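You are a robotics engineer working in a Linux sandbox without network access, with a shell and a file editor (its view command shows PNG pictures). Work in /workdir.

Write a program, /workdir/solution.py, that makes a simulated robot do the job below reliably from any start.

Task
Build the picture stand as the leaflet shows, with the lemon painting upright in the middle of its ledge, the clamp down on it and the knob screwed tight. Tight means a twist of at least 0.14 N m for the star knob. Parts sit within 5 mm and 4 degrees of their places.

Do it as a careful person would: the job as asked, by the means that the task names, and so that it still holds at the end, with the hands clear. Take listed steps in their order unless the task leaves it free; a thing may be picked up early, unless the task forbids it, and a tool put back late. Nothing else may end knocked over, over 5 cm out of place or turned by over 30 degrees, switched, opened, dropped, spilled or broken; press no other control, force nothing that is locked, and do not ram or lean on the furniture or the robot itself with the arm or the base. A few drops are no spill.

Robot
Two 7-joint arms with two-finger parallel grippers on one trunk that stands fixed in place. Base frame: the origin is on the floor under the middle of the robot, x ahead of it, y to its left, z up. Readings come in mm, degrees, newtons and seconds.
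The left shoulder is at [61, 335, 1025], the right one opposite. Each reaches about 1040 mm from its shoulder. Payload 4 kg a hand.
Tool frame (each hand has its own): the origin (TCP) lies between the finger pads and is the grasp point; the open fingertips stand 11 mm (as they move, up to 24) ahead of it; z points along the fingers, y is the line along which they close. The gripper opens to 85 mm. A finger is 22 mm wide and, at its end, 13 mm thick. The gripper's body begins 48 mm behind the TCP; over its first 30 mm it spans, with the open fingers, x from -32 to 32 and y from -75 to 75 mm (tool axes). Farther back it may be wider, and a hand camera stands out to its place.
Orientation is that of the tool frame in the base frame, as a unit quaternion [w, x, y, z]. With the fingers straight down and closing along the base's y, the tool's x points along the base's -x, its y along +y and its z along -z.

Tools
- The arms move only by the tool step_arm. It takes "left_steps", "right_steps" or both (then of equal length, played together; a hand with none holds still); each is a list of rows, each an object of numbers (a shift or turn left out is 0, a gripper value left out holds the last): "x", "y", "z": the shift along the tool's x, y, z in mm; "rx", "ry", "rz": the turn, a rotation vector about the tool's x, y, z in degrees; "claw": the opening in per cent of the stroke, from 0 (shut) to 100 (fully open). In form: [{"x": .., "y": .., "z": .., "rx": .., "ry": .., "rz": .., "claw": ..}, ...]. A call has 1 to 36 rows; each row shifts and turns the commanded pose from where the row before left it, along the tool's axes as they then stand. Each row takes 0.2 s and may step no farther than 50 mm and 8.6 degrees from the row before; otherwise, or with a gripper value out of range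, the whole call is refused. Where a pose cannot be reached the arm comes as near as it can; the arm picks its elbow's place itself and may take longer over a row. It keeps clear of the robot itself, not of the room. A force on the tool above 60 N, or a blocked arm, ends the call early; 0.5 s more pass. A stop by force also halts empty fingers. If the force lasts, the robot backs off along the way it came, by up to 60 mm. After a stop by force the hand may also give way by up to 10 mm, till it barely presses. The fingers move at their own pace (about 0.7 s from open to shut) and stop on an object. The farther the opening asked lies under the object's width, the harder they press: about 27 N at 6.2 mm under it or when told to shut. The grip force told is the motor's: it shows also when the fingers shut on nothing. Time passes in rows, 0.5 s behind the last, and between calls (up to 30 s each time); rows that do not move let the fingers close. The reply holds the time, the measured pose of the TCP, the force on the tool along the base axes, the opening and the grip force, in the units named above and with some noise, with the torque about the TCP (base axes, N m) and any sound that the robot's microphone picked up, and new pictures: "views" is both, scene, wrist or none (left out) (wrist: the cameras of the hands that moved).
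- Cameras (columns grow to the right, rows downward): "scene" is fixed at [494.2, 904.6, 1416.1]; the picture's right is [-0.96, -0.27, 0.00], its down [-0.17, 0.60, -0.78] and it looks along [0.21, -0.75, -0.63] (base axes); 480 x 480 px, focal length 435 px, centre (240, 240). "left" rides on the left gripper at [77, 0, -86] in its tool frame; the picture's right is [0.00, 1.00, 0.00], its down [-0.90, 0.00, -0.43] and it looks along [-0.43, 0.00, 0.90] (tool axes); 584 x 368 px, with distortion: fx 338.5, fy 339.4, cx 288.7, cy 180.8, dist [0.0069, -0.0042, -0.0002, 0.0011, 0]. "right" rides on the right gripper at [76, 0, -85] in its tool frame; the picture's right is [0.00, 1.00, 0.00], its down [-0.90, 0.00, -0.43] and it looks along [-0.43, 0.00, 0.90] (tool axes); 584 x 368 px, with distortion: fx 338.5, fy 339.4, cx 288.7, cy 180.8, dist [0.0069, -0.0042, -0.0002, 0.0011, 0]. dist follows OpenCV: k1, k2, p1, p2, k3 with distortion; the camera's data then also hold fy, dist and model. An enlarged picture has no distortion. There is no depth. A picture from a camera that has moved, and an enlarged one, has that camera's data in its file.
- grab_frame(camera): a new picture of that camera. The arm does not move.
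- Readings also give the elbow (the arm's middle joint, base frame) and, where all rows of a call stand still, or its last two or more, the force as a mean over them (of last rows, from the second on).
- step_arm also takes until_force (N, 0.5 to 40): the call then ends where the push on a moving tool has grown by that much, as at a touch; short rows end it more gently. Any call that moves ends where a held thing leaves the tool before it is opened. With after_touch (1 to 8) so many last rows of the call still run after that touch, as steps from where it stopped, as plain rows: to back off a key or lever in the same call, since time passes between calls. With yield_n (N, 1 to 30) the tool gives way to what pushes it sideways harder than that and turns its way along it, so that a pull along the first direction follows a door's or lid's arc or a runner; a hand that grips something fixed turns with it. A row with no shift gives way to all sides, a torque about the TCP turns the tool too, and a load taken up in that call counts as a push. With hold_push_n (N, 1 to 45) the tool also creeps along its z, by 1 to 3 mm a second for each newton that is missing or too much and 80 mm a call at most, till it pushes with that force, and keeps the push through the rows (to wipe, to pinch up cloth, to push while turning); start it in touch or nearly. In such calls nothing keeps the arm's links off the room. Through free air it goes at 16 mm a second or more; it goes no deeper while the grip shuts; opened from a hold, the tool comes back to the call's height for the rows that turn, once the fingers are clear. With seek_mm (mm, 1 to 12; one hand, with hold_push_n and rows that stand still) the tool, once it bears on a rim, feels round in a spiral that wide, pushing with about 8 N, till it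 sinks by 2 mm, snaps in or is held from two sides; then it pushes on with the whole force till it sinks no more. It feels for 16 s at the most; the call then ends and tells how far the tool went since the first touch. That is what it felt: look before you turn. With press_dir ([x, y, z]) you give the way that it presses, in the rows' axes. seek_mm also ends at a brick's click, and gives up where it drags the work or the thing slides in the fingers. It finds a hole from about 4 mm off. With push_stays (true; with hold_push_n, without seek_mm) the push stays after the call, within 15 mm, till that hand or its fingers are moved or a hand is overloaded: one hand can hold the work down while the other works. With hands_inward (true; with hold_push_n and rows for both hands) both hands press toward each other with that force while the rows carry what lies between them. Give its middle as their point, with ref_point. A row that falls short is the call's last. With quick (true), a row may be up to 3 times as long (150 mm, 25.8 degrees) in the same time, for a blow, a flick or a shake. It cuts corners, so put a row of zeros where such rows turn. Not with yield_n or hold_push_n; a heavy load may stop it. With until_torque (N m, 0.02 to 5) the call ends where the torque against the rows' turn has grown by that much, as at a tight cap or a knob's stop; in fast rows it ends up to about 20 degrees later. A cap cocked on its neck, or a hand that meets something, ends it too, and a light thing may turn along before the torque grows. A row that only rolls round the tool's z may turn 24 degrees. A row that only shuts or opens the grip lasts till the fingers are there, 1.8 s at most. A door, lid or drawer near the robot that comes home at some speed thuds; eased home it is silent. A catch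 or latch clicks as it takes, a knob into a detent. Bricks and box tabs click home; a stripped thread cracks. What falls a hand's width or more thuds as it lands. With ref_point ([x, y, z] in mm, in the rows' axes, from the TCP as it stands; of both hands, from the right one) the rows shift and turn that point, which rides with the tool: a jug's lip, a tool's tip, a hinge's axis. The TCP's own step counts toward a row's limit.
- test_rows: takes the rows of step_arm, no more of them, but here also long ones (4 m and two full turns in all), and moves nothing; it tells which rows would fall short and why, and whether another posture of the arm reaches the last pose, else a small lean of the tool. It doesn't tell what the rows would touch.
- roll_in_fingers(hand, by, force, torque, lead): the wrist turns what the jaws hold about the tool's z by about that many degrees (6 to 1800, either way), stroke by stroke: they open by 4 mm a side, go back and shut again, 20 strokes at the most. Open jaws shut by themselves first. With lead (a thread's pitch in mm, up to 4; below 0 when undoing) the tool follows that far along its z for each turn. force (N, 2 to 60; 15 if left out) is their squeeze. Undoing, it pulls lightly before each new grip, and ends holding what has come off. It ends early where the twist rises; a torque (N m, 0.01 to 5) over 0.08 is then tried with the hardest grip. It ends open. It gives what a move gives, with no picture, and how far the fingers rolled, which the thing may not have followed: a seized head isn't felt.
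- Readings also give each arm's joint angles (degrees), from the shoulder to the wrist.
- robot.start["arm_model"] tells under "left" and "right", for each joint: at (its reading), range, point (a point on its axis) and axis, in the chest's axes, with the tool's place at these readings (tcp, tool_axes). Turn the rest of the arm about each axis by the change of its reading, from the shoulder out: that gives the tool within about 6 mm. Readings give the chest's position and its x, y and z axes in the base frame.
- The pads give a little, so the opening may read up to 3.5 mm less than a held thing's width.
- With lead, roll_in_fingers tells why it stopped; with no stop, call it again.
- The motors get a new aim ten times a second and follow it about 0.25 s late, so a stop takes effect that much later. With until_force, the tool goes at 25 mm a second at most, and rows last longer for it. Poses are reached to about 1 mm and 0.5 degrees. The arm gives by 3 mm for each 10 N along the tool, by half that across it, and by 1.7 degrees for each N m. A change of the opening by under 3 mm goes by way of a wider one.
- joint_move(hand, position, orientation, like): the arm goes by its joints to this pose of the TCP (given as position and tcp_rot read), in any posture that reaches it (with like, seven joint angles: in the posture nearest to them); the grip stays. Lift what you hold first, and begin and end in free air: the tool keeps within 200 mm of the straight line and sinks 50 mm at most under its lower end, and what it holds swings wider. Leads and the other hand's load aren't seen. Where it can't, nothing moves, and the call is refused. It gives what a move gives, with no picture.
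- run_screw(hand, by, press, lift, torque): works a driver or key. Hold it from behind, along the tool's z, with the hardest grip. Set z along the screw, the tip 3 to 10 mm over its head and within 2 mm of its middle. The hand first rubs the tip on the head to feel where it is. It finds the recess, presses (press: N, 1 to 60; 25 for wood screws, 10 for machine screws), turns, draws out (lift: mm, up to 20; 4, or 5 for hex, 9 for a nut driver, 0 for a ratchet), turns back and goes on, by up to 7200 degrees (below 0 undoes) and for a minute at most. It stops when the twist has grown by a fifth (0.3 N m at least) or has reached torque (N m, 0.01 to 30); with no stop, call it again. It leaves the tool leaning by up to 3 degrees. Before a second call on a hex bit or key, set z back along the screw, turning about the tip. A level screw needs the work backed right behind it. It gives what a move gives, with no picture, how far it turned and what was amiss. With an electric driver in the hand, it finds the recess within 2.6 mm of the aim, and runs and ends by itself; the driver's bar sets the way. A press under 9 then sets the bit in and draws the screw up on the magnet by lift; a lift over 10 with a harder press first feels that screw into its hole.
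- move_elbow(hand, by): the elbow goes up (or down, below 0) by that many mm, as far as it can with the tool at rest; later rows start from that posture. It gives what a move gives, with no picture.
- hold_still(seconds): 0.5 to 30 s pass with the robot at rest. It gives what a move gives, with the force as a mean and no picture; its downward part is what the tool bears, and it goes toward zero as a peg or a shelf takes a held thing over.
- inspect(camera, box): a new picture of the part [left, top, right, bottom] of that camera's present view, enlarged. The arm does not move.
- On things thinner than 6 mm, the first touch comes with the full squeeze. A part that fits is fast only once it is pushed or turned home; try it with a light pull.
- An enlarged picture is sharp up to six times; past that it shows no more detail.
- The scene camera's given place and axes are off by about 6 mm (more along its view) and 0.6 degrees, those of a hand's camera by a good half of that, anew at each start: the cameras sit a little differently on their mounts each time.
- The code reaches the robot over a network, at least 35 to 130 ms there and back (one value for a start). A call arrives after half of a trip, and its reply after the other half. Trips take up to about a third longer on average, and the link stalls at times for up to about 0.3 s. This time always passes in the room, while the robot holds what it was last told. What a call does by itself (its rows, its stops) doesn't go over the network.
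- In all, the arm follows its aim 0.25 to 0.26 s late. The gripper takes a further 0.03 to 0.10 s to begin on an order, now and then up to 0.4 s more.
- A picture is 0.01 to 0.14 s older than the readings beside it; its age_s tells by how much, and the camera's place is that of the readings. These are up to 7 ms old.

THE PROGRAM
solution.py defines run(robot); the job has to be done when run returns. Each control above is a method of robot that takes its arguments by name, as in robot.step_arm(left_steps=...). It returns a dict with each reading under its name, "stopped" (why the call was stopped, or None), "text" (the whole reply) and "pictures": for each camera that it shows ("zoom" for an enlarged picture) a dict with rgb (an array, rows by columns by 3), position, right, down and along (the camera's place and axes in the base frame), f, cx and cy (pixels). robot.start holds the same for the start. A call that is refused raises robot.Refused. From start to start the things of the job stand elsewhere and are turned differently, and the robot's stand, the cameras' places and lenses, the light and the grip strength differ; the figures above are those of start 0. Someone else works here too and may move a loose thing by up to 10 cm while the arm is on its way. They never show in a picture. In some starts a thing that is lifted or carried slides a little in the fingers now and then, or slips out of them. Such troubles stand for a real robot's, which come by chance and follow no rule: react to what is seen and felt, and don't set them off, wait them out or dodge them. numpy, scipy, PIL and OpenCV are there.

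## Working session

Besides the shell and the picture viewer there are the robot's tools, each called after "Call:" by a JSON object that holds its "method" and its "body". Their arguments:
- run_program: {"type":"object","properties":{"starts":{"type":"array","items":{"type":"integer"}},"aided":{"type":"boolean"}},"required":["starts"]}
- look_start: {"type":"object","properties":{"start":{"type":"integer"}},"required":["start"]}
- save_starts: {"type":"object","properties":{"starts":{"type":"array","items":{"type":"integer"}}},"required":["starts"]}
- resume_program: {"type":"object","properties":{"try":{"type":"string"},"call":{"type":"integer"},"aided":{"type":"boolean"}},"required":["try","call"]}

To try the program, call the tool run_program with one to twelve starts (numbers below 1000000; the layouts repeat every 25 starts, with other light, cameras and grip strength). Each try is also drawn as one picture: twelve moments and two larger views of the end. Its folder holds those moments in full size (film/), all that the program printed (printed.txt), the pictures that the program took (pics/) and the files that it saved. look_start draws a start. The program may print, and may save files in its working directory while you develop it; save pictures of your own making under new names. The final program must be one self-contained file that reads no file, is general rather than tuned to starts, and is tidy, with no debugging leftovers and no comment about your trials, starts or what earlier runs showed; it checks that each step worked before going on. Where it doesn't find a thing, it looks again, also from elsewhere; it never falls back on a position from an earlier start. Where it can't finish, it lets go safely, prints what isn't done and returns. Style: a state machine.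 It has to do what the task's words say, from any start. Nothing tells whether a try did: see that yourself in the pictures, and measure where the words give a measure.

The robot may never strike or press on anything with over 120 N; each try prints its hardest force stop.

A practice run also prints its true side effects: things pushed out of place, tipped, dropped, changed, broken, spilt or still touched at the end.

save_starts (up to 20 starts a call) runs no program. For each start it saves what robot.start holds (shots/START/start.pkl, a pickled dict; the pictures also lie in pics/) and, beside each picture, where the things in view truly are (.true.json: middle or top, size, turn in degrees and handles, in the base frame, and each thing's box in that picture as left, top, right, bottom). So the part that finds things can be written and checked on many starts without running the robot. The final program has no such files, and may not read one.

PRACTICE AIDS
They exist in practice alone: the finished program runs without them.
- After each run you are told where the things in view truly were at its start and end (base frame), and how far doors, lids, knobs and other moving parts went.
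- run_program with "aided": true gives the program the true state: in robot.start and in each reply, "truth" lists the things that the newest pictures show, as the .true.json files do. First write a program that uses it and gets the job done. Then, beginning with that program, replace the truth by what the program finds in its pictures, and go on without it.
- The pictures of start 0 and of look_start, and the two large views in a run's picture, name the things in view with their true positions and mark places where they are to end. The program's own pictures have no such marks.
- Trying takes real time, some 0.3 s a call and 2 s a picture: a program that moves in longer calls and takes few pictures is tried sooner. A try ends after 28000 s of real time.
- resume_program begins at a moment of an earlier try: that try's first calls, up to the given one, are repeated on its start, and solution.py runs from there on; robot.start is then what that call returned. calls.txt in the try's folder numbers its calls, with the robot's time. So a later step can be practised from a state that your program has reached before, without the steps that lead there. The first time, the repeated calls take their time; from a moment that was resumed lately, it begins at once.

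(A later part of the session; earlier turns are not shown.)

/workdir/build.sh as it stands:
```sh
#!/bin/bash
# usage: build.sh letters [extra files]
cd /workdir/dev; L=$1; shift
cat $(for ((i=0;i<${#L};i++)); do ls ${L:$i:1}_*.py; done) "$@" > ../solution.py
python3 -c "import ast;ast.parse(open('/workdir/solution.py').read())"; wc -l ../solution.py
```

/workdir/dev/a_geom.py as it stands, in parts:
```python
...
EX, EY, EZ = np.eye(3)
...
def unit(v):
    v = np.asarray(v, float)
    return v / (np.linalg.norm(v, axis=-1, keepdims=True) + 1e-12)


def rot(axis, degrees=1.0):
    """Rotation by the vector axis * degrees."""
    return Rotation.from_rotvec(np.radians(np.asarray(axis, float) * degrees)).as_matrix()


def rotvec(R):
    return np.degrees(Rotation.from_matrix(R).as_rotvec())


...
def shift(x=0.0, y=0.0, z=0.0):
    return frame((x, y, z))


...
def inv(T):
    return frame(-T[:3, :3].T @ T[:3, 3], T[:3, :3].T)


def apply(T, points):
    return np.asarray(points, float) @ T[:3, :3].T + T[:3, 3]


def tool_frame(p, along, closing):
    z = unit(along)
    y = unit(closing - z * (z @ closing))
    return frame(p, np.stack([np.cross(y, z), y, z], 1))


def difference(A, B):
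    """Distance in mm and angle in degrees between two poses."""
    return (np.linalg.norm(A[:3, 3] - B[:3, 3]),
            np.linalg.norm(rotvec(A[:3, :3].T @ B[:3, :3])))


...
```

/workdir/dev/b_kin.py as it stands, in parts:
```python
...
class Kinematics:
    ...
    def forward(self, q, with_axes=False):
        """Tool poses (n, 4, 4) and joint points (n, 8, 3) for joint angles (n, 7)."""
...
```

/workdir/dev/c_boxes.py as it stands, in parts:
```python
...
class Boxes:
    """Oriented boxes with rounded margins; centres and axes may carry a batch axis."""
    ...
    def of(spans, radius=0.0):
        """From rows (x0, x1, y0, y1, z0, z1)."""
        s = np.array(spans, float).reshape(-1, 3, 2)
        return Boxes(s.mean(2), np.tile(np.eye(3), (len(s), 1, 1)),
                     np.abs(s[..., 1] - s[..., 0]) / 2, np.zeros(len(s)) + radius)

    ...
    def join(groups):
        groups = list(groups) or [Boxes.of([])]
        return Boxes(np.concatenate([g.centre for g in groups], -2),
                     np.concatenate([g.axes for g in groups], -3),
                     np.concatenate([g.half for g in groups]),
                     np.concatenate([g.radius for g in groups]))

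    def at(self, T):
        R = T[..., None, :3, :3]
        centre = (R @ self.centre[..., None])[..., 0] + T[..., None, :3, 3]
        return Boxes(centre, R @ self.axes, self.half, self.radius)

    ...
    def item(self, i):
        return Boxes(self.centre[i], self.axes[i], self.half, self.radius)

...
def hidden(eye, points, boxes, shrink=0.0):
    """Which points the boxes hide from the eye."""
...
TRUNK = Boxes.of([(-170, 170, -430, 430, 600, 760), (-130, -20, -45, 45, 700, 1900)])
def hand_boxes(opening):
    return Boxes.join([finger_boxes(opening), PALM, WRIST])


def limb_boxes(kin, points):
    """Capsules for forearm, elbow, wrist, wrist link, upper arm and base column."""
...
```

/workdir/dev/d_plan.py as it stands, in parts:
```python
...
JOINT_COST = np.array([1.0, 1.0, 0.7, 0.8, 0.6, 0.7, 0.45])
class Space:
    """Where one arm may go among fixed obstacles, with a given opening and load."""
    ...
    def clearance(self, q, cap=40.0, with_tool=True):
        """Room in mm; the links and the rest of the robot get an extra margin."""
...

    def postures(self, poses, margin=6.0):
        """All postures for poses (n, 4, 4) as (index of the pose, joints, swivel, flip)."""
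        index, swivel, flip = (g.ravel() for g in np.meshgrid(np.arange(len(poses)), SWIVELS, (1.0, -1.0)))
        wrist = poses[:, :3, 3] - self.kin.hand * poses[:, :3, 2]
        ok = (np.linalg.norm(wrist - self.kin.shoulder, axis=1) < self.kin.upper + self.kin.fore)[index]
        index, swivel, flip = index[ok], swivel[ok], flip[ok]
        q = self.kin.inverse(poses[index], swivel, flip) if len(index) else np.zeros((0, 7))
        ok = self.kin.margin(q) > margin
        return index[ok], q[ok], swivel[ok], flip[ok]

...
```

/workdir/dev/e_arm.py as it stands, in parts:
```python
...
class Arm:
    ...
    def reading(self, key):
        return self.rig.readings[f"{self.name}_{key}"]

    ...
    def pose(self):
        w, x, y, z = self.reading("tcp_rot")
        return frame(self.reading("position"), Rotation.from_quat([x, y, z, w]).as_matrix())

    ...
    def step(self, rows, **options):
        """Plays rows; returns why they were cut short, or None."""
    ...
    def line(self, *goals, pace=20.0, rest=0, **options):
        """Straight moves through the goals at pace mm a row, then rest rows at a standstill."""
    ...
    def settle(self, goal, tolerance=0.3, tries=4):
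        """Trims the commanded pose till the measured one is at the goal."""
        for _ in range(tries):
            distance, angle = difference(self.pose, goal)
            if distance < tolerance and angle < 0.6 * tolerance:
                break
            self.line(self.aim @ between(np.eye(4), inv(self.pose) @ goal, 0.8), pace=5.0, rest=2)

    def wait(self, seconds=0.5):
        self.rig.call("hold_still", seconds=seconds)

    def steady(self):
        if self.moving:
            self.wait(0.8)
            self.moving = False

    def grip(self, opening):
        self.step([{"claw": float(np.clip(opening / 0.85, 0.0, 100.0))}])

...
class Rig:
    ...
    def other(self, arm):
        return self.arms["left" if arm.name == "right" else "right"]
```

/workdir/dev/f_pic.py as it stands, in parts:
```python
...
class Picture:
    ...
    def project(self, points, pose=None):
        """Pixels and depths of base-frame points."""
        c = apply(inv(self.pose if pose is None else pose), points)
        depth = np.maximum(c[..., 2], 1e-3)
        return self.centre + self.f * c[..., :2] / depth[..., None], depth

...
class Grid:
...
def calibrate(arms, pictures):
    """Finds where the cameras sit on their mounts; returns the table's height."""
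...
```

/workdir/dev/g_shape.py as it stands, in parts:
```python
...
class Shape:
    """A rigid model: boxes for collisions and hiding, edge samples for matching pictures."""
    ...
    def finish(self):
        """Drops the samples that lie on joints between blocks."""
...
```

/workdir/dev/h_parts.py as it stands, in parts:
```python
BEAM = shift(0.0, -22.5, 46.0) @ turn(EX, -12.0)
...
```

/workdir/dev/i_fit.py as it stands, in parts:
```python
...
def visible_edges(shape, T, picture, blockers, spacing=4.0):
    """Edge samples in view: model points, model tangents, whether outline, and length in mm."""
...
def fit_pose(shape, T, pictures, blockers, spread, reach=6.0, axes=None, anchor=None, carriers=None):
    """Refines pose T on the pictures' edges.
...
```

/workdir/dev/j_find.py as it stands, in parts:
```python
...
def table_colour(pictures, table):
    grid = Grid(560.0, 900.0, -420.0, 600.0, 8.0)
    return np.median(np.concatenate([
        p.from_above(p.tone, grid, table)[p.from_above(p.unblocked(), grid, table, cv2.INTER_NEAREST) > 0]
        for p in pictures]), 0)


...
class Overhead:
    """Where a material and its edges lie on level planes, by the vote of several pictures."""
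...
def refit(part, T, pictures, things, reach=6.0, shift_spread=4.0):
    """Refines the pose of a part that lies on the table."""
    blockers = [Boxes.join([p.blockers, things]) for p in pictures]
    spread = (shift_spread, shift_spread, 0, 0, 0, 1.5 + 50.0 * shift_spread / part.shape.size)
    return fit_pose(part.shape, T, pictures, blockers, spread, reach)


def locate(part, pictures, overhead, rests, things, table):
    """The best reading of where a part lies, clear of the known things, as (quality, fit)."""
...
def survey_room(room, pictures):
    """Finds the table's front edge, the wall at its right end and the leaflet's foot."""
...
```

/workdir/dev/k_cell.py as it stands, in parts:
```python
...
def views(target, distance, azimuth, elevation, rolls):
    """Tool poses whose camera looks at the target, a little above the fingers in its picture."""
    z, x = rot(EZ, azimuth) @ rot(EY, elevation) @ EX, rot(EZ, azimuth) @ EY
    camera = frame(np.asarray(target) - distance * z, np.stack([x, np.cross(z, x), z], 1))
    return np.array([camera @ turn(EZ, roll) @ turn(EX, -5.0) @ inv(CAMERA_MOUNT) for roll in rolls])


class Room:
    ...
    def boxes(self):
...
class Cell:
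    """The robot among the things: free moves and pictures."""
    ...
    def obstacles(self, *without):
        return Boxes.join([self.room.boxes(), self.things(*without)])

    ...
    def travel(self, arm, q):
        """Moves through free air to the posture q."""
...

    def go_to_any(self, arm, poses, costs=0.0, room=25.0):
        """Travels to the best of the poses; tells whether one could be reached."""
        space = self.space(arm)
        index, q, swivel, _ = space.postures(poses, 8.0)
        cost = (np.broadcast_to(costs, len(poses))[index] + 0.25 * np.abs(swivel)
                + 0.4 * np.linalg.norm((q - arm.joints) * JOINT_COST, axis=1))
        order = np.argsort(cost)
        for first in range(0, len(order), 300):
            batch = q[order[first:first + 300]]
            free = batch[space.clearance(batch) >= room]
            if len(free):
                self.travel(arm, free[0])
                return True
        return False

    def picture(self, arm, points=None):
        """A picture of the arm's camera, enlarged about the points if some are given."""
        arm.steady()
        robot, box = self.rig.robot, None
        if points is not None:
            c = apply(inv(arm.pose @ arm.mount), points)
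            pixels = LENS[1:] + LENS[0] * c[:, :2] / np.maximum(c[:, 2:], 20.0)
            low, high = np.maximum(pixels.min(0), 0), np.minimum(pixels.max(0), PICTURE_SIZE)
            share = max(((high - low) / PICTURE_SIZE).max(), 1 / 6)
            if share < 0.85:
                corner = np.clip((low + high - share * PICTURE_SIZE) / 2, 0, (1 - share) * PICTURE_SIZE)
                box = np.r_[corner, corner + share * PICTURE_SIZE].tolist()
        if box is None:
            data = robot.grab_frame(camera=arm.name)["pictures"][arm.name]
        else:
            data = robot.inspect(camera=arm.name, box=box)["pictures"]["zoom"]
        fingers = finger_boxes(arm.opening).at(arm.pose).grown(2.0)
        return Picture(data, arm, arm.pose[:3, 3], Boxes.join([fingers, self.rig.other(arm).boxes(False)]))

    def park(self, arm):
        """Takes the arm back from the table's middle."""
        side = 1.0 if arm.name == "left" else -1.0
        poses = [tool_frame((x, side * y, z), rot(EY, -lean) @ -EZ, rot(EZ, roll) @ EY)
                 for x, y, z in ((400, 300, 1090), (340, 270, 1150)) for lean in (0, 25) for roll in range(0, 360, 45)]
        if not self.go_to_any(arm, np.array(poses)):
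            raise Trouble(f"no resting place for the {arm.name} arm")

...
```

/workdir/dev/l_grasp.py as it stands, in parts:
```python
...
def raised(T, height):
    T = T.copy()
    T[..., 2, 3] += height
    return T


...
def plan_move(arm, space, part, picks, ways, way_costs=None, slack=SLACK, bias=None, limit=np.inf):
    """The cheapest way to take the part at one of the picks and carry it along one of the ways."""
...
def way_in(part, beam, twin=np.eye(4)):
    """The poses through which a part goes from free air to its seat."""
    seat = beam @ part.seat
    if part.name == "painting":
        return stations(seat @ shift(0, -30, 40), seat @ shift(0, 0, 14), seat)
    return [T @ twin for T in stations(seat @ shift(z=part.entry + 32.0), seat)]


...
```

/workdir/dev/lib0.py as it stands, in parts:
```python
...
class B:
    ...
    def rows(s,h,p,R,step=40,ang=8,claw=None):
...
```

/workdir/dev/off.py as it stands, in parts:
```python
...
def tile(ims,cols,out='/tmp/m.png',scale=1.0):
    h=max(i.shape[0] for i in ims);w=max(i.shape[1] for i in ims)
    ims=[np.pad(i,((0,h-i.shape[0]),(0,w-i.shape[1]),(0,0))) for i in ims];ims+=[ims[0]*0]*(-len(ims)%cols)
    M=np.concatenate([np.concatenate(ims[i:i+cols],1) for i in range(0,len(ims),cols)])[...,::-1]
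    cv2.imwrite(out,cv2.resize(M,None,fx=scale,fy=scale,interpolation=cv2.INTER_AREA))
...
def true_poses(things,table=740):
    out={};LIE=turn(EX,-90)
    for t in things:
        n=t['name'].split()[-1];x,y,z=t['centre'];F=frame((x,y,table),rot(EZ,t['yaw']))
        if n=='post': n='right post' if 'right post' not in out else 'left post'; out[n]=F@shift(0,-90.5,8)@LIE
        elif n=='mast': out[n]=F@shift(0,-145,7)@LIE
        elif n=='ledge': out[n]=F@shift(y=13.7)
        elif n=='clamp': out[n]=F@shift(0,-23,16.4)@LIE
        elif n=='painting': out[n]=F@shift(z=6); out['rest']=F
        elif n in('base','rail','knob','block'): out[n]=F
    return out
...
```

```bash
cd /workdir; python3 - <<'EOF'
import pickle
D=pickle.load(open('runs/009_start4/log.pkl','rb'))
s=D['start']
print({k:v for k,v in s.items() if k not in('pictures','arm_model','text')})
d=D['log'][0]['data']; print({k:v for k,v in d.items() if k!='rgb'}, D['log'][0]['position'])
EOF
cat > dev/m_eyes.py <<'EOF'
# ------------------------------------------------------ watching the work

FOUND = 0.38


def joined(placed):
    """One shape from pairs of a shape and its pose."""
    whole = Shape()
    whole.boxes = Boxes.join(shape.boxes.at(T) for shape, T in placed)
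    for shape, T in placed:
        turned = [shape.rows[:, k:k + 3] @ T[:3, :3].T for k in (3, 6, 9)]
        whole.rows = np.r_[whole.rows, np.c_[(apply(T, shape.rows[:, :3]), *turned, shape.rows[:, 12:])]]
    return whole.finish()


def around(point, radius):
    return np.asarray(point) + radius * np.r_[np.eye(3), -np.eye(3)]


class Eyes:
    """Finds the parts and measures where they are."""

    def __init__(self, cell):
        self.cell, self.parts, self.room = cell, cell.parts, cell.room

    def survey(self):
        pictures = []
        for arm in self.cell.arms[::-1]:
            self.cell.park(self.cell.rig.other(arm))
            pictures += self.cell.survey(arm)
        return pictures

    def learn_room(self, pictures):
        self.room.table = calibrate(self.cell.arms, pictures)
        for arm in self.cell.arms:
            arm.table_colour = table_colour([p for p in pictures if p.arm is arm], self.room.table)
        survey_room(self.room, pictures)

    def whole_table(self):
        return Grid(self.room.front - 10.0, 1100.0, self.room.wall, self.room.wall + 1260.0, 2.5)

    def find(self, parts, pictures, grid):
        """Looks for the parts in the pictures and notes the poses of those that it finds."""
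        overheads, hiders = {}, self.cell.things()
        for rests in (slice(0, 1), slice(1, None)):
            for part in (part for part in parts if part.pose is None):
                if part.material not in overheads:
                    overheads[part.material] = Overhead(pictures, grid, part.material, hiders)
                quality, fit = locate(part, pictures, overheads[part.material], part.rests[rests],
                                      self.cell.things(), self.room.table)
                if quality > FOUND:
                    part.pose = fit.pose
                    if part.name == "painting" and rests.start == 0:
                        self.parts["rest"].pose = fit.pose @ shift(z=-6.0)

    def stand_parts(self):
        return [self.parts["base"]] + [part for part in self.parts.values() if part.fitted]

    def measure_stand(self, pictures, others, reach=6.0):
        """Refits the base, with all that is fitted on it, and returns the fit."""
        members, base = self.stand_parts(), self.parts["base"]
        shape = joined([(part.shape, inv(base.pose) @ part.pose) for part in members])
        hiders = Boxes.join([self.cell.things(*members), others])
        fit = fit_pose(shape, base.pose, pictures, [Boxes.join([p.blockers, hiders]) for p in pictures],
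                       (4, 4, 0, 0, 0, 2), reach)
        change = fit.pose @ inv(base.pose)
        for part in members:
            part.pose = change @ part.pose
        return fit

    def measure_hold(self, arm, pictures, reach=6.0):
        """Refits the pose that the held part has in the fingers, and returns the fit."""
        part, things = arm.load, self.cell.things()
        fit = fit_pose(part.shape, part.hold, pictures, [Boxes.join([p.blockers, things]) for p in pictures],
                       (4, 0.5, 4, 0.5, 4, 0.5), reach, anchor=np.zeros(3), carriers=[arm.pose] * len(pictures))
        part.hold = fit.pose
        return fit

    def watch(self, arm, points, across, keep_clear=None, hiders=None, distances=(260.0, 340.0, 430.0)):
        """Takes the arm's camera to where it sees the points, looking as nearly as it can along a line."""
        middle = (points.min(0) + points.max(0)) / 2
        size = np.linalg.norm(points - middle, axis=1).max()
        hiders = Boxes.join([self.cell.things()] + ([] if hiders is None else [hiders]))
        rolls, poses, costs = np.arange(0.0, 360.0, 45.0), [], []
        for azimuth, elevation in itertools.product(np.arange(-180.0, 180.0, 15.0), (10.0, 25.0, 40.0, 55.0, 70.0)):
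            direction = rot(EZ, azimuth) @ rot(EY, elevation) @ EX
            covered = hidden(middle - 330.0 * direction, points - 4.0 * direction, hiders, 1.0).mean()
            for distance in distances:
                poses.append(views(middle, distance, azimuth, elevation, rolls))
                costs.append(np.full(len(rolls), 200.0 * covered + 90.0 * (1.0 - abs(direction @ across))
                                     + 0.1 * distance + 300.0 * max(0.0, size / distance - 0.45)))
        return self.cell.go_to_any(arm, np.concatenate(poses), np.concatenate(costs), keep_clear=keep_clear)
EOF
python3 - <<'EOF'
import re
p='/workdir/dev/k_cell.py'; s=open(p).read()
old=s[s.index('    def go_to_any'):s.index('    def picture(')]
new='''    def go_to_any(self, arm, poses, costs=0.0, room=25.0, keep_clear=None):
        """Travels to the best of the poses; tells whether one could be reached."""
        space, costs = self.space(arm), np.broadcast_to(costs, len(poses))
        if keep_clear is not None:
            space.robot = Boxes.join([space.robot, keep_clear])
        near = np.flatnonzero(space.within_reach(poses))
        near = near[np.argsort(costs[near])]
        for some in np.split(near, np.arange(150, len(near), 150)):
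            index, q, swivel, _ = space.postures(poses[some], 8.0)
            cost = (costs[some][index] + 0.25 * np.abs(swivel)
                    + 0.4 * np.linalg.norm((q - arm.joints) * JOINT_COST, axis=1))
            order = np.argsort(cost)
            for batch in np.split(q[order], np.arange(300, len(q), 300)):
                free = batch[space.clearance(batch) >= room] if len(batch) else batch
                if len(free):
                    self.travel(arm, free[0])
                    return True
        return False

'''
s=s.replace(old,new); open(p,'w').write(s)
p='/workdir/dev/d_plan.py'; s=open(p).read()
s=s.replace('''    def postures(self''','''    def within_reach(self, poses):
        wrist = poses[:, :3, 3] - self.kin.hand * poses[:, :3, 2]
        return np.linalg.norm(wrist - self.kin.shoulder, axis=1) < self.kin.upper + self.kin.fore - 5.0

    def postures(self''').replace('''        wrist = poses[:, :3, 3] - self.kin.hand * poses[:, :3, 2]
        ok = (np.linalg.norm(wrist - self.kin.shoulder, axis=1) < self.kin.upper + self.kin.fore)[index]
''','''        ok = self.within_reach(poses)[index]
''')
open(p,'w').write(s)
EOF
cat > dev/y_dev.py <<'EOF'


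import pickle,time,os,copyreg
np.set_printoptions(precision=2,suppress=True,linewidth=190)
class Logged:
    """dev: counts calls and logs them"""
    def __init__(s,robot,n=0): s.r=robot; s.start=robot.start; s.Refused=robot.Refused; s.n=n; s.last=None; s.verbose=False
    def __getattr__(s,m):
        def f(**k):
            s.n+=1; out=getattr(s.r,m)(**k)
            if 't' in out: s.last=out
            if out.get('stopped'): print(f'   [{s.n} {m}] STOP',out['stopped'])
            for key in out:
                if 'sound' in key or 'heard' in key: print(f'   [{s.n}]',key,out[key])
            if s.verbose: print(out['text'])
            return out
        return f
def dump(obj,rig,name):
    r=rig.robot; rig.robot=None; pics=rig.readings.pop('pictures',None)
    pickle.dump((obj,r.n),open(f'{name}_{r.n}.pkl','wb')); rig.robot=r
def draw(pic,items,name):
    im=np.ascontiguousarray(cv2.resize(pic.rgb,None,fx=2,fy=2,interpolation=cv2.INTER_CUBIC))
    for shape,T,hid in items:
        pts=visible_edges(shape,T,pic,Boxes.join([pic.blockers,hid]))[0]
        for u,v in pic.project(apply(T,pts))[0]: cv2.circle(im,(int((u*2+.5)*4),int((v*2+.5)*4)),5,(0,255,0),-1,cv2.LINE_AA,2)
    cv2.imwrite(name+'.png',im[...,::-1])
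def v6(T): return np.r_[T[:3,3],rotvec(T[:3,:3])]
EOF
cat > dev/t_exp1.py <<'EOF'
def run(robot):
    robot=Logged(robot); c=Cell(robot); L,R=c.arms; e=Eyes(c); P=c.parts
    pics=e.survey(); e.learn_room(pics)
    e.find([P[n] for n in ['base','painting','ledge','mast','rail','right post','left post','clamp','knob','block']],pics,e.whole_table())
    c.room.clutter=0
    part=P['mast']; arm=L; eye=R; beam=P['base'].pose@BEAM
    plan=plan_move(arm,Space(arm.kin,c.obstacles(part),TRUNK),part,[part.pose],[way_in(part,beam,w) for w in part.twins])
    print('plan',plan.cost,plan.width,v6(plan.grasp))
    arm.grip(plan.opening); c.travel(arm,plan.take_track[0])
    pic=c.picture(arm); fit=refit(part,part.pose,[pic],c.things(part)); print('hover',fit.support,fit.seen,fit.spread,v6(inv(part.pose)@fit.pose)); part.pose=fit.pose
    draw(pic,[(part.shape,part.pose,c.things(part))],'hover')
    g=part.pose@plan.grasp
    arm.line(g@shift(z=-25),rest=2); print('err',v6(inv(g@shift(z=-25))@arm.pose),arm.force)
    for k in range(3): arm.settle(g@shift(z=-25),0.1,1); print('err',v6(inv(g@shift(z=-25))@arm.pose))
    arm.line(arm.aim@shift(z=25),pace=5,rest=2,until_force=8); print('err',v6(inv(g)@arm.pose),arm.force)
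    arm.grip(0); print('gap',arm.opening,arm.force,arm.reading('gripper_force'),v6(inv(g)@arm.pose))
    part.hold=inv(plan.grasp); arm.load=part
    arm.line(raised(arm.aim,LIFT),rest=3); print('lifted',arm.force,arm.opening)
    pic=c.picture(arm); h=part.hold; fit=e.measure_hold(arm,[pic]); print('hold',fit.support,fit.seen,fit.spread,v6(fit.pose@inv(h)))
    T=arm.kin.forward(plan.put_track); sweep=Boxes.join([limb_boxes(arm.kin,T[1]).item(i) for i in (0,-3,-1)]+[hand_boxes(40).at(T[0][i]) for i in (0,-3,-1)])
    pts=np.r_[apply(plan.way[0],[(0,0,z) for z in (0,30,60,150)]),apply(beam,[(-20,0,1),(20,0,1)])]
    print('watch',e.watch(eye,pts,T[0][0][:3,1],sweep,sweep))
    pic=c.picture(eye); b=P['base'].pose; fit=e.measure_stand([pic],Boxes.of([])); print('stand',fit.support,fit.seen,fit.spread,v6(inv(b)@fit.pose))
    c.travel(arm,plan.put_track[0]); arm.steady()
    twin=part.twins[int(difference(plan.way[-1],beam@part.seat)[1]>90)]
    def goal(h): return P['base'].pose@BEAM@shift(z=h)@twin@inv(part.hold)
    arm.line(goal(12),rest=2); arm.settle(goal(12)); print('err',v6(inv(goal(12))@arm.pose))
    pics=[c.picture(arm),c.picture(eye),c.picture(eye,around(beam[:3,3]+10*EZ,35))]
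    held=lambda: part.shape.boxes.at(arm.pose@part.hold)
    for sub in ([0],[1],[2],[0,1,2]):
        h=part.hold; b=P['base'].pose
        fit=e.measure_hold(arm,[pics[i] for i in sub]); print(sub,'hold',fit.support,fit.seen,fit.spread,v6(inv(h)@fit.pose))
        fit=e.measure_stand([pics[i] for i in sub],held()); print('stand',fit.support,fit.seen,fit.spread,v6(inv(b)@fit.pose))
        if len(sub)==1: part.hold=h; P['base'].pose=b
    for i,p in enumerate(pics): draw(p,[(part.shape,arm.pose@part.hold,c.things()),(P['base'].shape,P['base'].pose,held())],f'pre{i}')
    arm.line(goal(5),rest=2); arm.settle(goal(5)); arm.wait(1); f0=arm.force
    dump((c,e,plan,twin),c.rig,'pre')
    beam=P['base'].pose@BEAM
    for k in range(24):
        st=arm.line(arm.aim@inv(goal(0))@goal(-2),pace=2,rest=3)
        f=beam[:3,:3].T@(arm.force-f0)
        print(k,v6(inv(beam)@arm.pose@part.hold@twin),f,[l for l in robot.last['text'].split('\n') if 'sound' in l or 'heard' in l])
        if st or np.linalg.norm(f)>30: break
    print(robot.last['text'])
    arm.grip(plan.opening); arm.line(arm.aim@shift(z=-60),rest=2)
    pics=[c.picture(arm),c.picture(eye)]
    b=P['base'].pose; arm.load=None; part.hold=None; part.pose=None
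    fit=e.measure_stand(pics,part.shape.boxes.at(beam@part.seat)); print('stand',fit.support,v6(inv(b)@fit.pose)); beam=fit.pose@BEAM
    fit=fit_pose(part.shape,beam@part.seat,pics,[Boxes.join([p.blockers,c.things()]) for p in pics],(2,2,6,2,2,2),8,beam[:3,:3],beam[:3,3]); print('mast',fit.support,fit.spread,v6(inv(beam)@fit.pose))
    for i,p in enumerate(pics): draw(p,[(part.shape,fit.pose,c.things())],f'post{i}')
EOF
./build.sh abcdefghijklm y_dev.py t_exp1.py
```

```text
{'stopped': None, 't': 0.0, 'left_position': [514.0, 176.1, 1040.4], 'left_tcp_rot': [0.0, 0.0, 1.0, 0.0], 'left_ft_force': [0.5, -0.2, -0.6], 'left_ft_torque': [-0.01, -0.02, 0.01], 'left_finger_gap': 85.4, 'left_gripper_force': 0.1, 'left_joint angles': [-4.3, 28.6, -38.2, 76.0, 17.4, 81.2, 146.9], 'left_elbow': [256.9, 350.8, 1398.1], 'right_position': [502.9, -205.1, 1022.2], 'right_tcp_rot': [0.0, 0.0, 1.0, 0.0], 'right_ft_force': [-0.3, 0.1, 0.3], 'right_ft_torque': [0.04, 0.0, 0.0], 'right_finger_gap': 85.5, 'right_gripper_force': 0.1, 'right_joint angles': [-15.9, 30.5, -52.0, 82.1, 24.1, 78.9, 143.2], 'right_elbow': [258.4, -393.7, 1392.1], 'chest position': [0.1, 0.1, 1024.9], 'chest axes': [[1.0, -0.0002, 0.0], [0.0002, 1.0, 0.0], [0.0, 0.0, 1.0]]}
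{'position': array([ 625.6, -148.5, 1186.4]), 'right': array([0.9115, 0.3345, 0.2393]), 'down': array([ 0.3223, -0.9424,  0.0898]), 'along': array([ 0.2556, -0.0048, -0.9668]), 'f': 338.5, 'cx': 288.7, 'cy': 180.8, 'fy': 339.4, 'dist': array([ 0.0069, -0.0042, -0.0002,  0.0011,  0.    ]), 'model': 'radial', 'age_s': 0.124} [ 663.7 -178.8 1083.1]
1843 ../solution.py
```

Call:
{"method": "run_program", "body": {"starts": [4]}}

```text
start 4: the program crashed; ended at 149 s after 64 calls; force stops 0; side effects: teasel mast is still touched; picture: runs/010_start4/film.png
truly, at the start (base frame, mm): stand base middle [636.0, 96.0, 766.0], turned -99.0 degrees; long mast middle [649.0, 295.0, 747.0], turned -93.0 degrees; side post middle [592.0, 350.0, 748.0], turned -94.0 degrees; side post middle [638.0, 396.0, 748.0], turned -91.0 degrees; canvas ledge middle [581.0, -263.0, 758.0], turned -94.0 degrees; top rail middle [680.0, 544.0, 749.0], turned -71.0 degrees; lemon painting middle [880.0, -168.0, 826.0], turned -92.0 degrees; canvas clamp middle [708.0, -125.0, 769.0], turned -50.0 degrees; star knob middle [621.0, -104.0, 761.0], turned 137.0 degrees; knob block middle [695.0, -245.0, 749.0], turned -90.0 degrees
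truly, at the end (base frame, mm): stand base middle [636.0, 96.0, 766.0], turned -99.0 degrees; long mast middle [645.0, 94.0, 933.0], turned -100.0 degrees; side post middle [592.0, 350.0, 748.0], turned -94.0 degrees; side post middle [638.0, 396.0, 748.0], turned -91.0 degrees; canvas ledge middle [581.0, -263.0, 758.0], turned -94.0 degrees; top rail middle [680.0, 544.0, 749.0], turned -71.0 degrees; lemon painting middle [880.0, -168.0, 826.0], turned -92.0 degrees; canvas clamp middle [708.0, -125.0, 769.0], turned -50.0 degrees; star knob middle [621.0, -104.0, 761.0], turned 137.0 degrees; knob block middle [695.0, -245.0, 749.0], turned -90.0 degrees; painting rest middle [880.0, -168.0, 751.0], turned -92.0 degrees; leaflet middle [1024.0, 266.0, 873.0], turned -86.0 degrees
 mast [0.82, 0.73]
    rail [0.88]
    right post [0.81, 0.77]
    left post [0.77, 0.61]
    clamp [0.65]
    knob [0.69]
    block [0.7]
plan 66.51544199756016 28.0 [  0.   -21.67 105.81 -80.18 -80.18 -61.52]
hover 0.9148211236048386 398.64480874316945 [0.43 0.08 0.   0.   0.   0.06] [-0.17  0.    0.67  0.   -0.03  0.  ]
err [ 0.05 -1.65 -1.03 -0.09  0.06  0.32] [0.6 0.  0.1]
err [-0.07  0.18  0.87  0.17 -0.18 -0.29]
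err [ 0.88  0.82 -0.73 -0.28  0.06 -0.23]
err [-0.59 -0.01 -0.24  0.34 -0.07  0.15]
err [-0.8   0.23  1.01  0.34 -0.18  0.15] [-0.2 -0.4 -0.4]
gap 28.0 [ 0.5 -0.4 -0.1] 22.7 [-0.85  0.23  0.82  0.34 -0.18  0.15]
lifted [ 0.8  0.5 -0.6] 28.0
hold 0.9063358227294585 282.4672131147542 [3.86 0.16 1.08 0.46 0.31 0.14] [-0.24 -0.29 -0.65  0.04  0.02 -0.22]
watch True
stand 0.6946102970232716 1108.0818112966556 [0.1  0.28 0.   0.   0.   0.07] [0.57 0.14 0.   0.   0.   0.14]
err [-0.16 -0.81  0.04  0.03  0.02 -0.07]
[0] hold 0.5947043038208567 286.9508196721312 [3.86 0.16 1.1  0.46 0.39 0.14] [-0.16  1.13 -0.07 -0.08 -0.01  0.05]
stand 0.8139462110869435 473.93138686131385 [0.11 0.13 0.   0.   0.   0.06] [-0.84 -0.22  0.    0.    0.   -0.16]
[1] hold 0.7107622798754872 611.397181478286 [0.56 0.49 0.15 0.28 0.07 0.46] [-0.33 -0.18  0.52 -0.08 -0.05  0.91]
stand 0.7039345643745079 1057.2194736343179 [0.11 0.3  0.   0.   0.   0.07] [-0.18  0.05  0.    0.    0.   -0.  ]
[2] hold 0.8494037490848967 127.18852459016396 [0.61 0.49 0.67 0.33 0.45 0.49] [-0.17 -0.1   0.35 -0.37  0.06  0.08]
stand 0.693189210522679 661.7946576432134 [0.08 0.21 0.   0.   0.   0.06] [ 1.18  0.29  0.    0.    0.   -0.19]
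[0, 1, 2] hold 0.6518123072909562 1018.0638481449528 [0.22 0.1  0.07 0.22 0.04 0.09] [-0.22 -0.05  0.39 -0.06  0.03  0.7 ]
stand 0.6309319212946308 2199.0229617478676 [0.05 0.1  0.   0.   0.   0.03] [-0.65  0.16  0.    0.    0.   -0.06]
Traceback (most recent call last):
  File "solution.py", line 1830, in run
    dump((c,e,plan,twin),c.rig,'pre')
    ~~~~^^^^^^^^^^^^^^^^^^^^^^^^^^^^^
  File "solution.py", line 1786, in dump
    pickle.dump((obj,r.n),open(f'{name}_{r.n}.pkl','wb')); rig.robot=r
    ~~~~~~~~~~~^^^^^^^^^^^^^^^^^^^^^^^^^^^^^^^^^^^^^^^^^^
_pickle.PicklingError: Can't pickle <class '<run_path>.Cell'>: import of module '<run_path>' failed
```

```bash
cd /workdir/runs/010_start4; python3 -c "
exec(open('/workdir/dev/off.py').read()); import cv2,numpy as np
tile([cv2.imread(n+'.png')[...,::-1] for n in ['hover','pre0','pre1','pre2']],2,scale=0.8)"; tail -22 calls.txt; for f in pics/05*.json pics/06*.json; do echo $f; cat $f | cut -c1-400; echo; done
```

```text
43 117.0 s step_arm
44 117.1 s grab_frame
45 121.8 s joint_move
46 123.3 s hold_still
47 123.4 s grab_frame
48 127.5 s joint_move
49 131.8 s joint_move
50 133.2 s hold_still
51 134.4 s step_arm
52 135.7 s step_arm
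53 136.9 s step_arm
54 138.2 s step_arm
55 139.4 s step_arm
56 139.6 s grab_frame
57 139.7 s grab_frame
58 139.9 s inspect
59 142.1 s step_arm
60 143.3 s step_arm
61 144.6 s step_arm
62 145.8 s step_arm
63 147.1 s step_arm
64 148.7 s hold_still
pics/056_left.json
{"position": [705.7, 291.4, 900.6], "right": [-0.0523, -0.9987, -0.0046], "down": [-0.757, 0.0367, 0.6525], "along": [-0.6514, 0.0376, -0.7578], "f": 338.5, "cx": 288.7, "cy": 180.8, "fy": 339.4, "dist": [0.0069, -0.0042, -0.0002, 0.0011, 0], "model": "radial", "age_s": 0.111}

pics/060_right.json
{"position": [632.2, -157.2, 920.7], "right": [-1.0, -0.0044, 0.0018], "down": [0.0014, 0.0911, 0.9959], "along": [-0.0045, 0.9958, -0.0911], "f": 338.5, "cx": 288.7, "cy": 180.8, "fy": 339.4, "dist": [0.0069, -0.0042, -0.0002, 0.0011, 0], "model": "radial", "age_s": 0.13}
```

View /tmp/m.png

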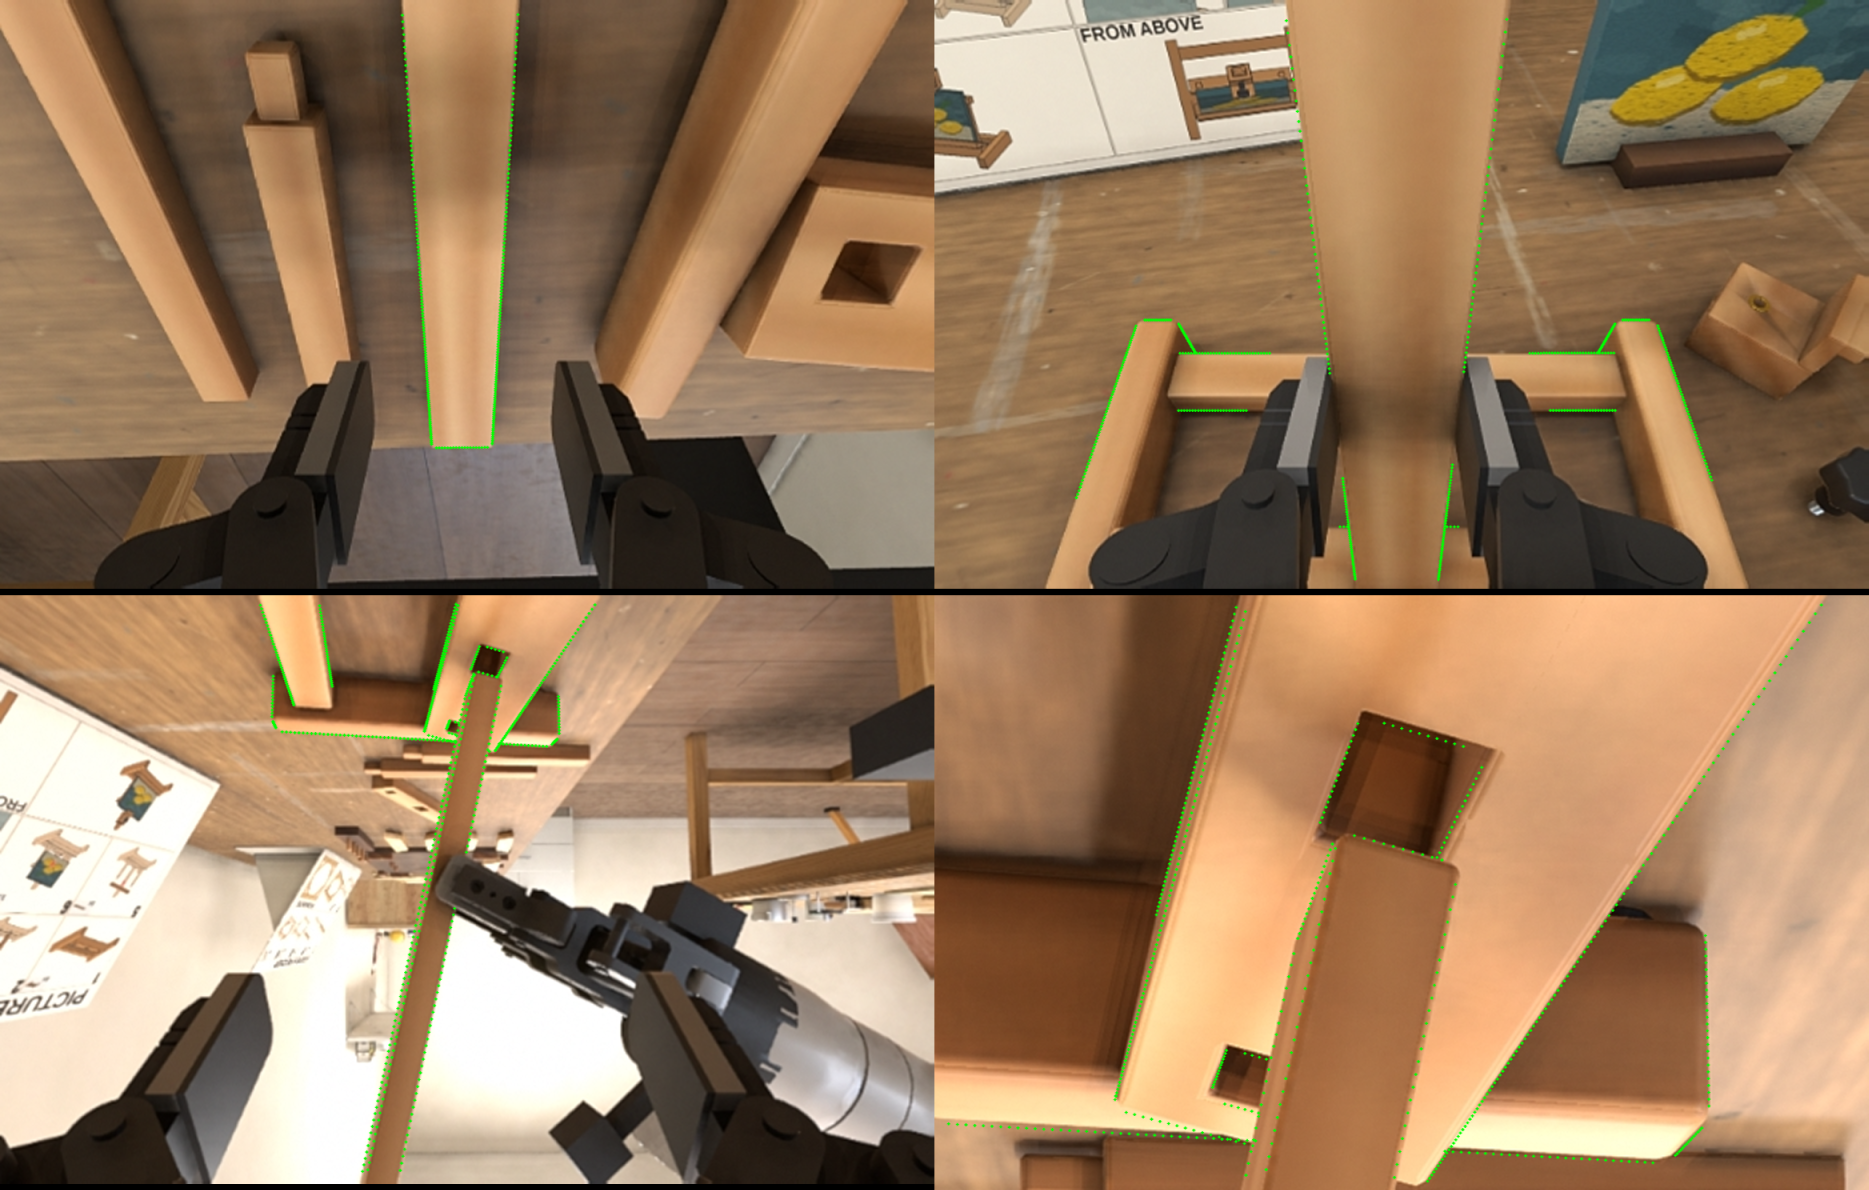

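```bash
cd /workdir; python3 - <<'EOF'
p='/workdir/dev/y_dev.py'; s=open(p).read()
s=s.replace("def dump(obj,rig,name):\n","def as_module():\n    import sys,types\n    m=types.ModuleType(__name__); m.__dict__.update(globals()); sys.modules[__name__]=m\ndef dump(obj,rig,name):\n    as_module()\n")
open(p,'w').write(s)
EOF
cat > dev/t_exp2.py <<'EOF'
def run(robot):
    robot=Logged(robot); c=Cell(robot); L,R=c.arms; arm=L
    c.go_to_any(arm,np.array([tool_frame((620,200,960),unit((1,-.5,-1)),EY)]))
    T0=arm.aim
    def show(tag): print(tag,v6(inv(T0)@arm.aim)[:3],v6(inv(arm.aim)@arm.pose),arm.joints)
    show('after swing')
    for k in range(4): arm.wait(1.0); show('wait')
    for k in range(3): arm.step([{}]*3); show('zero rows')
    for k in range(6): arm.step([{'x':0.5},{},{}]); show('x+.5')
    for k in range(6): arm.step([{'x':-0.5},{},{}]); show('x-.5')
    for k in range(2): arm.wait(1.0); show('wait')
    for k in range(4): arm.step([{'z':3},{},{}]); show('z+3')
    for k in range(4): arm.step([{'z':-3},{},{}]); show('z-3')
    for k in range(3):
        arm.step([{'z':10}]*3); show('z+30'); arm.wait(1.0); show('wait'); arm.wait(1.0); show('wait')
        arm.step([{'z':-10}]*3+[{}]*4); show('z-30 rest4'); arm.wait(1.0); show('wait')
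    print(robot.last['text'])
EOF
./build.sh abcdefghijklm y_dev.py t_exp2.py
```

```text
1814 ../solution.py
```

Call:
{"method": "run_program", "body": {"starts": [4], "aided": true}}

```text
start 4: the program ran to its end; ended at 67 s after 44 calls; force stops 0; side effects: none; picture: runs/011_start4/film.png
truly, at the start (base frame, mm): stand base middle [636.0, 96.0, 766.0], turned -99.0 degrees; long mast middle [649.0, 295.0, 747.0], turned -93.0 degrees; side post middle [592.0, 350.0, 748.0], turned -94.0 degrees; side post middle [638.0, 396.0, 748.0], turned -91.0 degrees; canvas ledge middle [581.0, -263.0, 758.0], turned -94.0 degrees; top rail middle [680.0, 544.0, 749.0], turned -71.0 degrees; lemon painting middle [880.0, -168.0, 826.0], turned -92.0 degrees; canvas clamp middle [708.0, -125.0, 769.0], turned -50.0 degrees; star knob middle [621.0, -104.0, 761.0], turned 137.0 degrees; knob block middle [695.0, -245.0, 749.0], turned -90.0 degrees
truly, at the end (base frame, mm): stand base middle [636.0, 96.0, 766.0], turned -99.0 degrees; long mast middle [649.0, 295.0, 747.0], turned -93.0 degrees; side post middle [592.0, 350.0, 748.0], turned -94.0 degrees; side post middle [638.0, 396.0, 748.0], turned -91.0 degrees; canvas ledge middle [581.0, -263.0, 758.0], turned -94.0 degrees; top rail middle [680.0, 544.0, 749.0], turned -71.0 degrees; lemon painting middle [880.0, -168.0, 826.0], turned -92.0 degrees; canvas clamp middle [708.0, -125.0, 769.0], turned -50.0 degrees; star knob middle [621.0, -104.0, 761.0], turned 137.0 degrees; knob block middle [695.0, -245.0, 749.0], turned -90.0 degrees
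 ] [ -4.4  29.  -38.1  77.2  17.7  79.8 146.7]
z-3 [0. 0. 6.] [-0.3  0.3 -0.4  0.   0.   0. ] [ -4.4  28.8 -38.2  76.8  17.6  80.3 146.8]
z-3 [0. 0. 3.] [-0.4  0.4 -0.1  0.   0.   0. ] [ -4.3  28.7 -38.2  76.4  17.5  80.8 146.9]
z-3 [0. 0. 0.] [-0.2  0.6  0.4  0.   0.   0. ] [ -4.3  28.6 -38.2  76.   17.5  81.1 146.9]
z+30 [ 0.  0. 30.] [-0.1 -0.1  0.7  0.   0.   0. ] [ -4.4  29.8 -37.9  80.1  18.3  76.3 145.9]
wait [ 0.  0. 30.] [-0.1 -0.2  0.6  0.   0.   0. ] [ -4.4  29.8 -37.9  80.1  18.3  76.3 145.9]
wait [ 0.  0. 30.] [-0.1 -0.2  0.6  0.   0.   0. ] [ -4.4  29.8 -37.9  80.1  18.3  76.3 145.9]
z-30 rest4 [0. 0. 0.] [0.2 0.2 0.2 0.  0.  0. ] [ -4.4  28.6 -38.4  76.1  17.5  81.2 146.8]
wait [0. 0. 0.] [0.2 0.2 0.1 0.  0.  0. ] [ -4.4  28.6 -38.4  76.1  17.5  81.2 146.8]
z+30 [ 0.  0. 30.] [0.2  0.7  0.8  0.   0.11 0.  ] [ -4.6  29.7 -38.   80.2  18.3  76.3 146. ]
wait [ 0.  0. 30.] [-0.1  0.6  0.5  0.   0.   0. ] [ -4.6  29.7 -38.   80.2  18.3  76.3 146. ]
wait [ 0.  0. 30.] [0.  0.6 0.5 0.  0.  0. ] [ -4.6  29.7 -38.   80.2  18.3  76.3 146. ]
z-30 rest4 [0. 0. 0.] [ 0.5 -0.6 -0.2  0.   0.   0. ] [ -4.3  28.7 -38.5  76.   17.6  81.3 146.7]
wait [0. 0. 0.] [ 0.5 -0.6 -0.3  0.   0.   0. ] [ -4.3  28.7 -38.5  76.   17.6  81.3 146.7]
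z+30 [ 0.  0. 30.] [ 0.2  -0.4   0.2   0.    0.11  0.  ] [ -4.5  29.8 -38.1  80.   18.4  76.4 145.8]
wait [ 0.  0. 30.] [ 0.2 -0.4  0.2  0.   0.   0. ] [ -4.6  29.8 -38.1  80.1  18.4  76.3 145.8]
wait [ 0.  0. 30.] [ 0.2 -0.4  0.2  0.   0.   0. ] [ -4.6  29.8 -38.1  80.1  18.4  76.3 145.8]
z-30 rest4 [0. 0. 0.] [-0.2 -0.1  0.   0.   0.   0. ] [ -4.4  28.7 -38.6  75.9  17.6  81.3 146.7]
wait [0. 0. 0.] [-0.2 -0.1 -0.1  0.   0.   0. ] [ -4.4  28.7 -38.6  75.9  17.6  81.3 146.7]
t: 67.2
left_position: [514.2, 176.0, 1040.5]
left_tcp_rot: [0.0, 0.0, 1.0, 0.0]
left_ft_force: [-0.5, -0.8, 0.2]
left_mean force: [0.3, -0.12, 0.05]
left_ft_torque: [-0.02, 0.01, 0.02]
left_finger_gap: 85.4
left_gripper_force: 0.0
left_joint angles: [-4.4, 28.7, -38.6, 75.9, 17.6, 81.3, 146.7]
left_elbow: [254.9, 353.0, 1395.9]
right_position: [502.9, -205.1, 1022.2]
right_tcp_rot: [0.0, 0.0, 1.0, 0.0]
right_ft_force: [-0.3, -0.3, 0.1]
right_mean force: [-0.01, -0.21, 0.03]
right_ft_torque: [-0.03, 0.02, 0.01]
right_finger_gap: 85.5
right_gripper_force: 0.1
right_joint angles: [-15.9, 30.5, -52.0, 82.1, 24.1, 78.9, 143.2]
right_elbow: [258.4, -393.7, 1392.1]
chest position: [0.1, 0.1, 1024.9]
chest axes: [[1.0, 0.0, 0.0], [0.0, 1.0, 0.0], [0.0, 0.0, 1.0]]
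```

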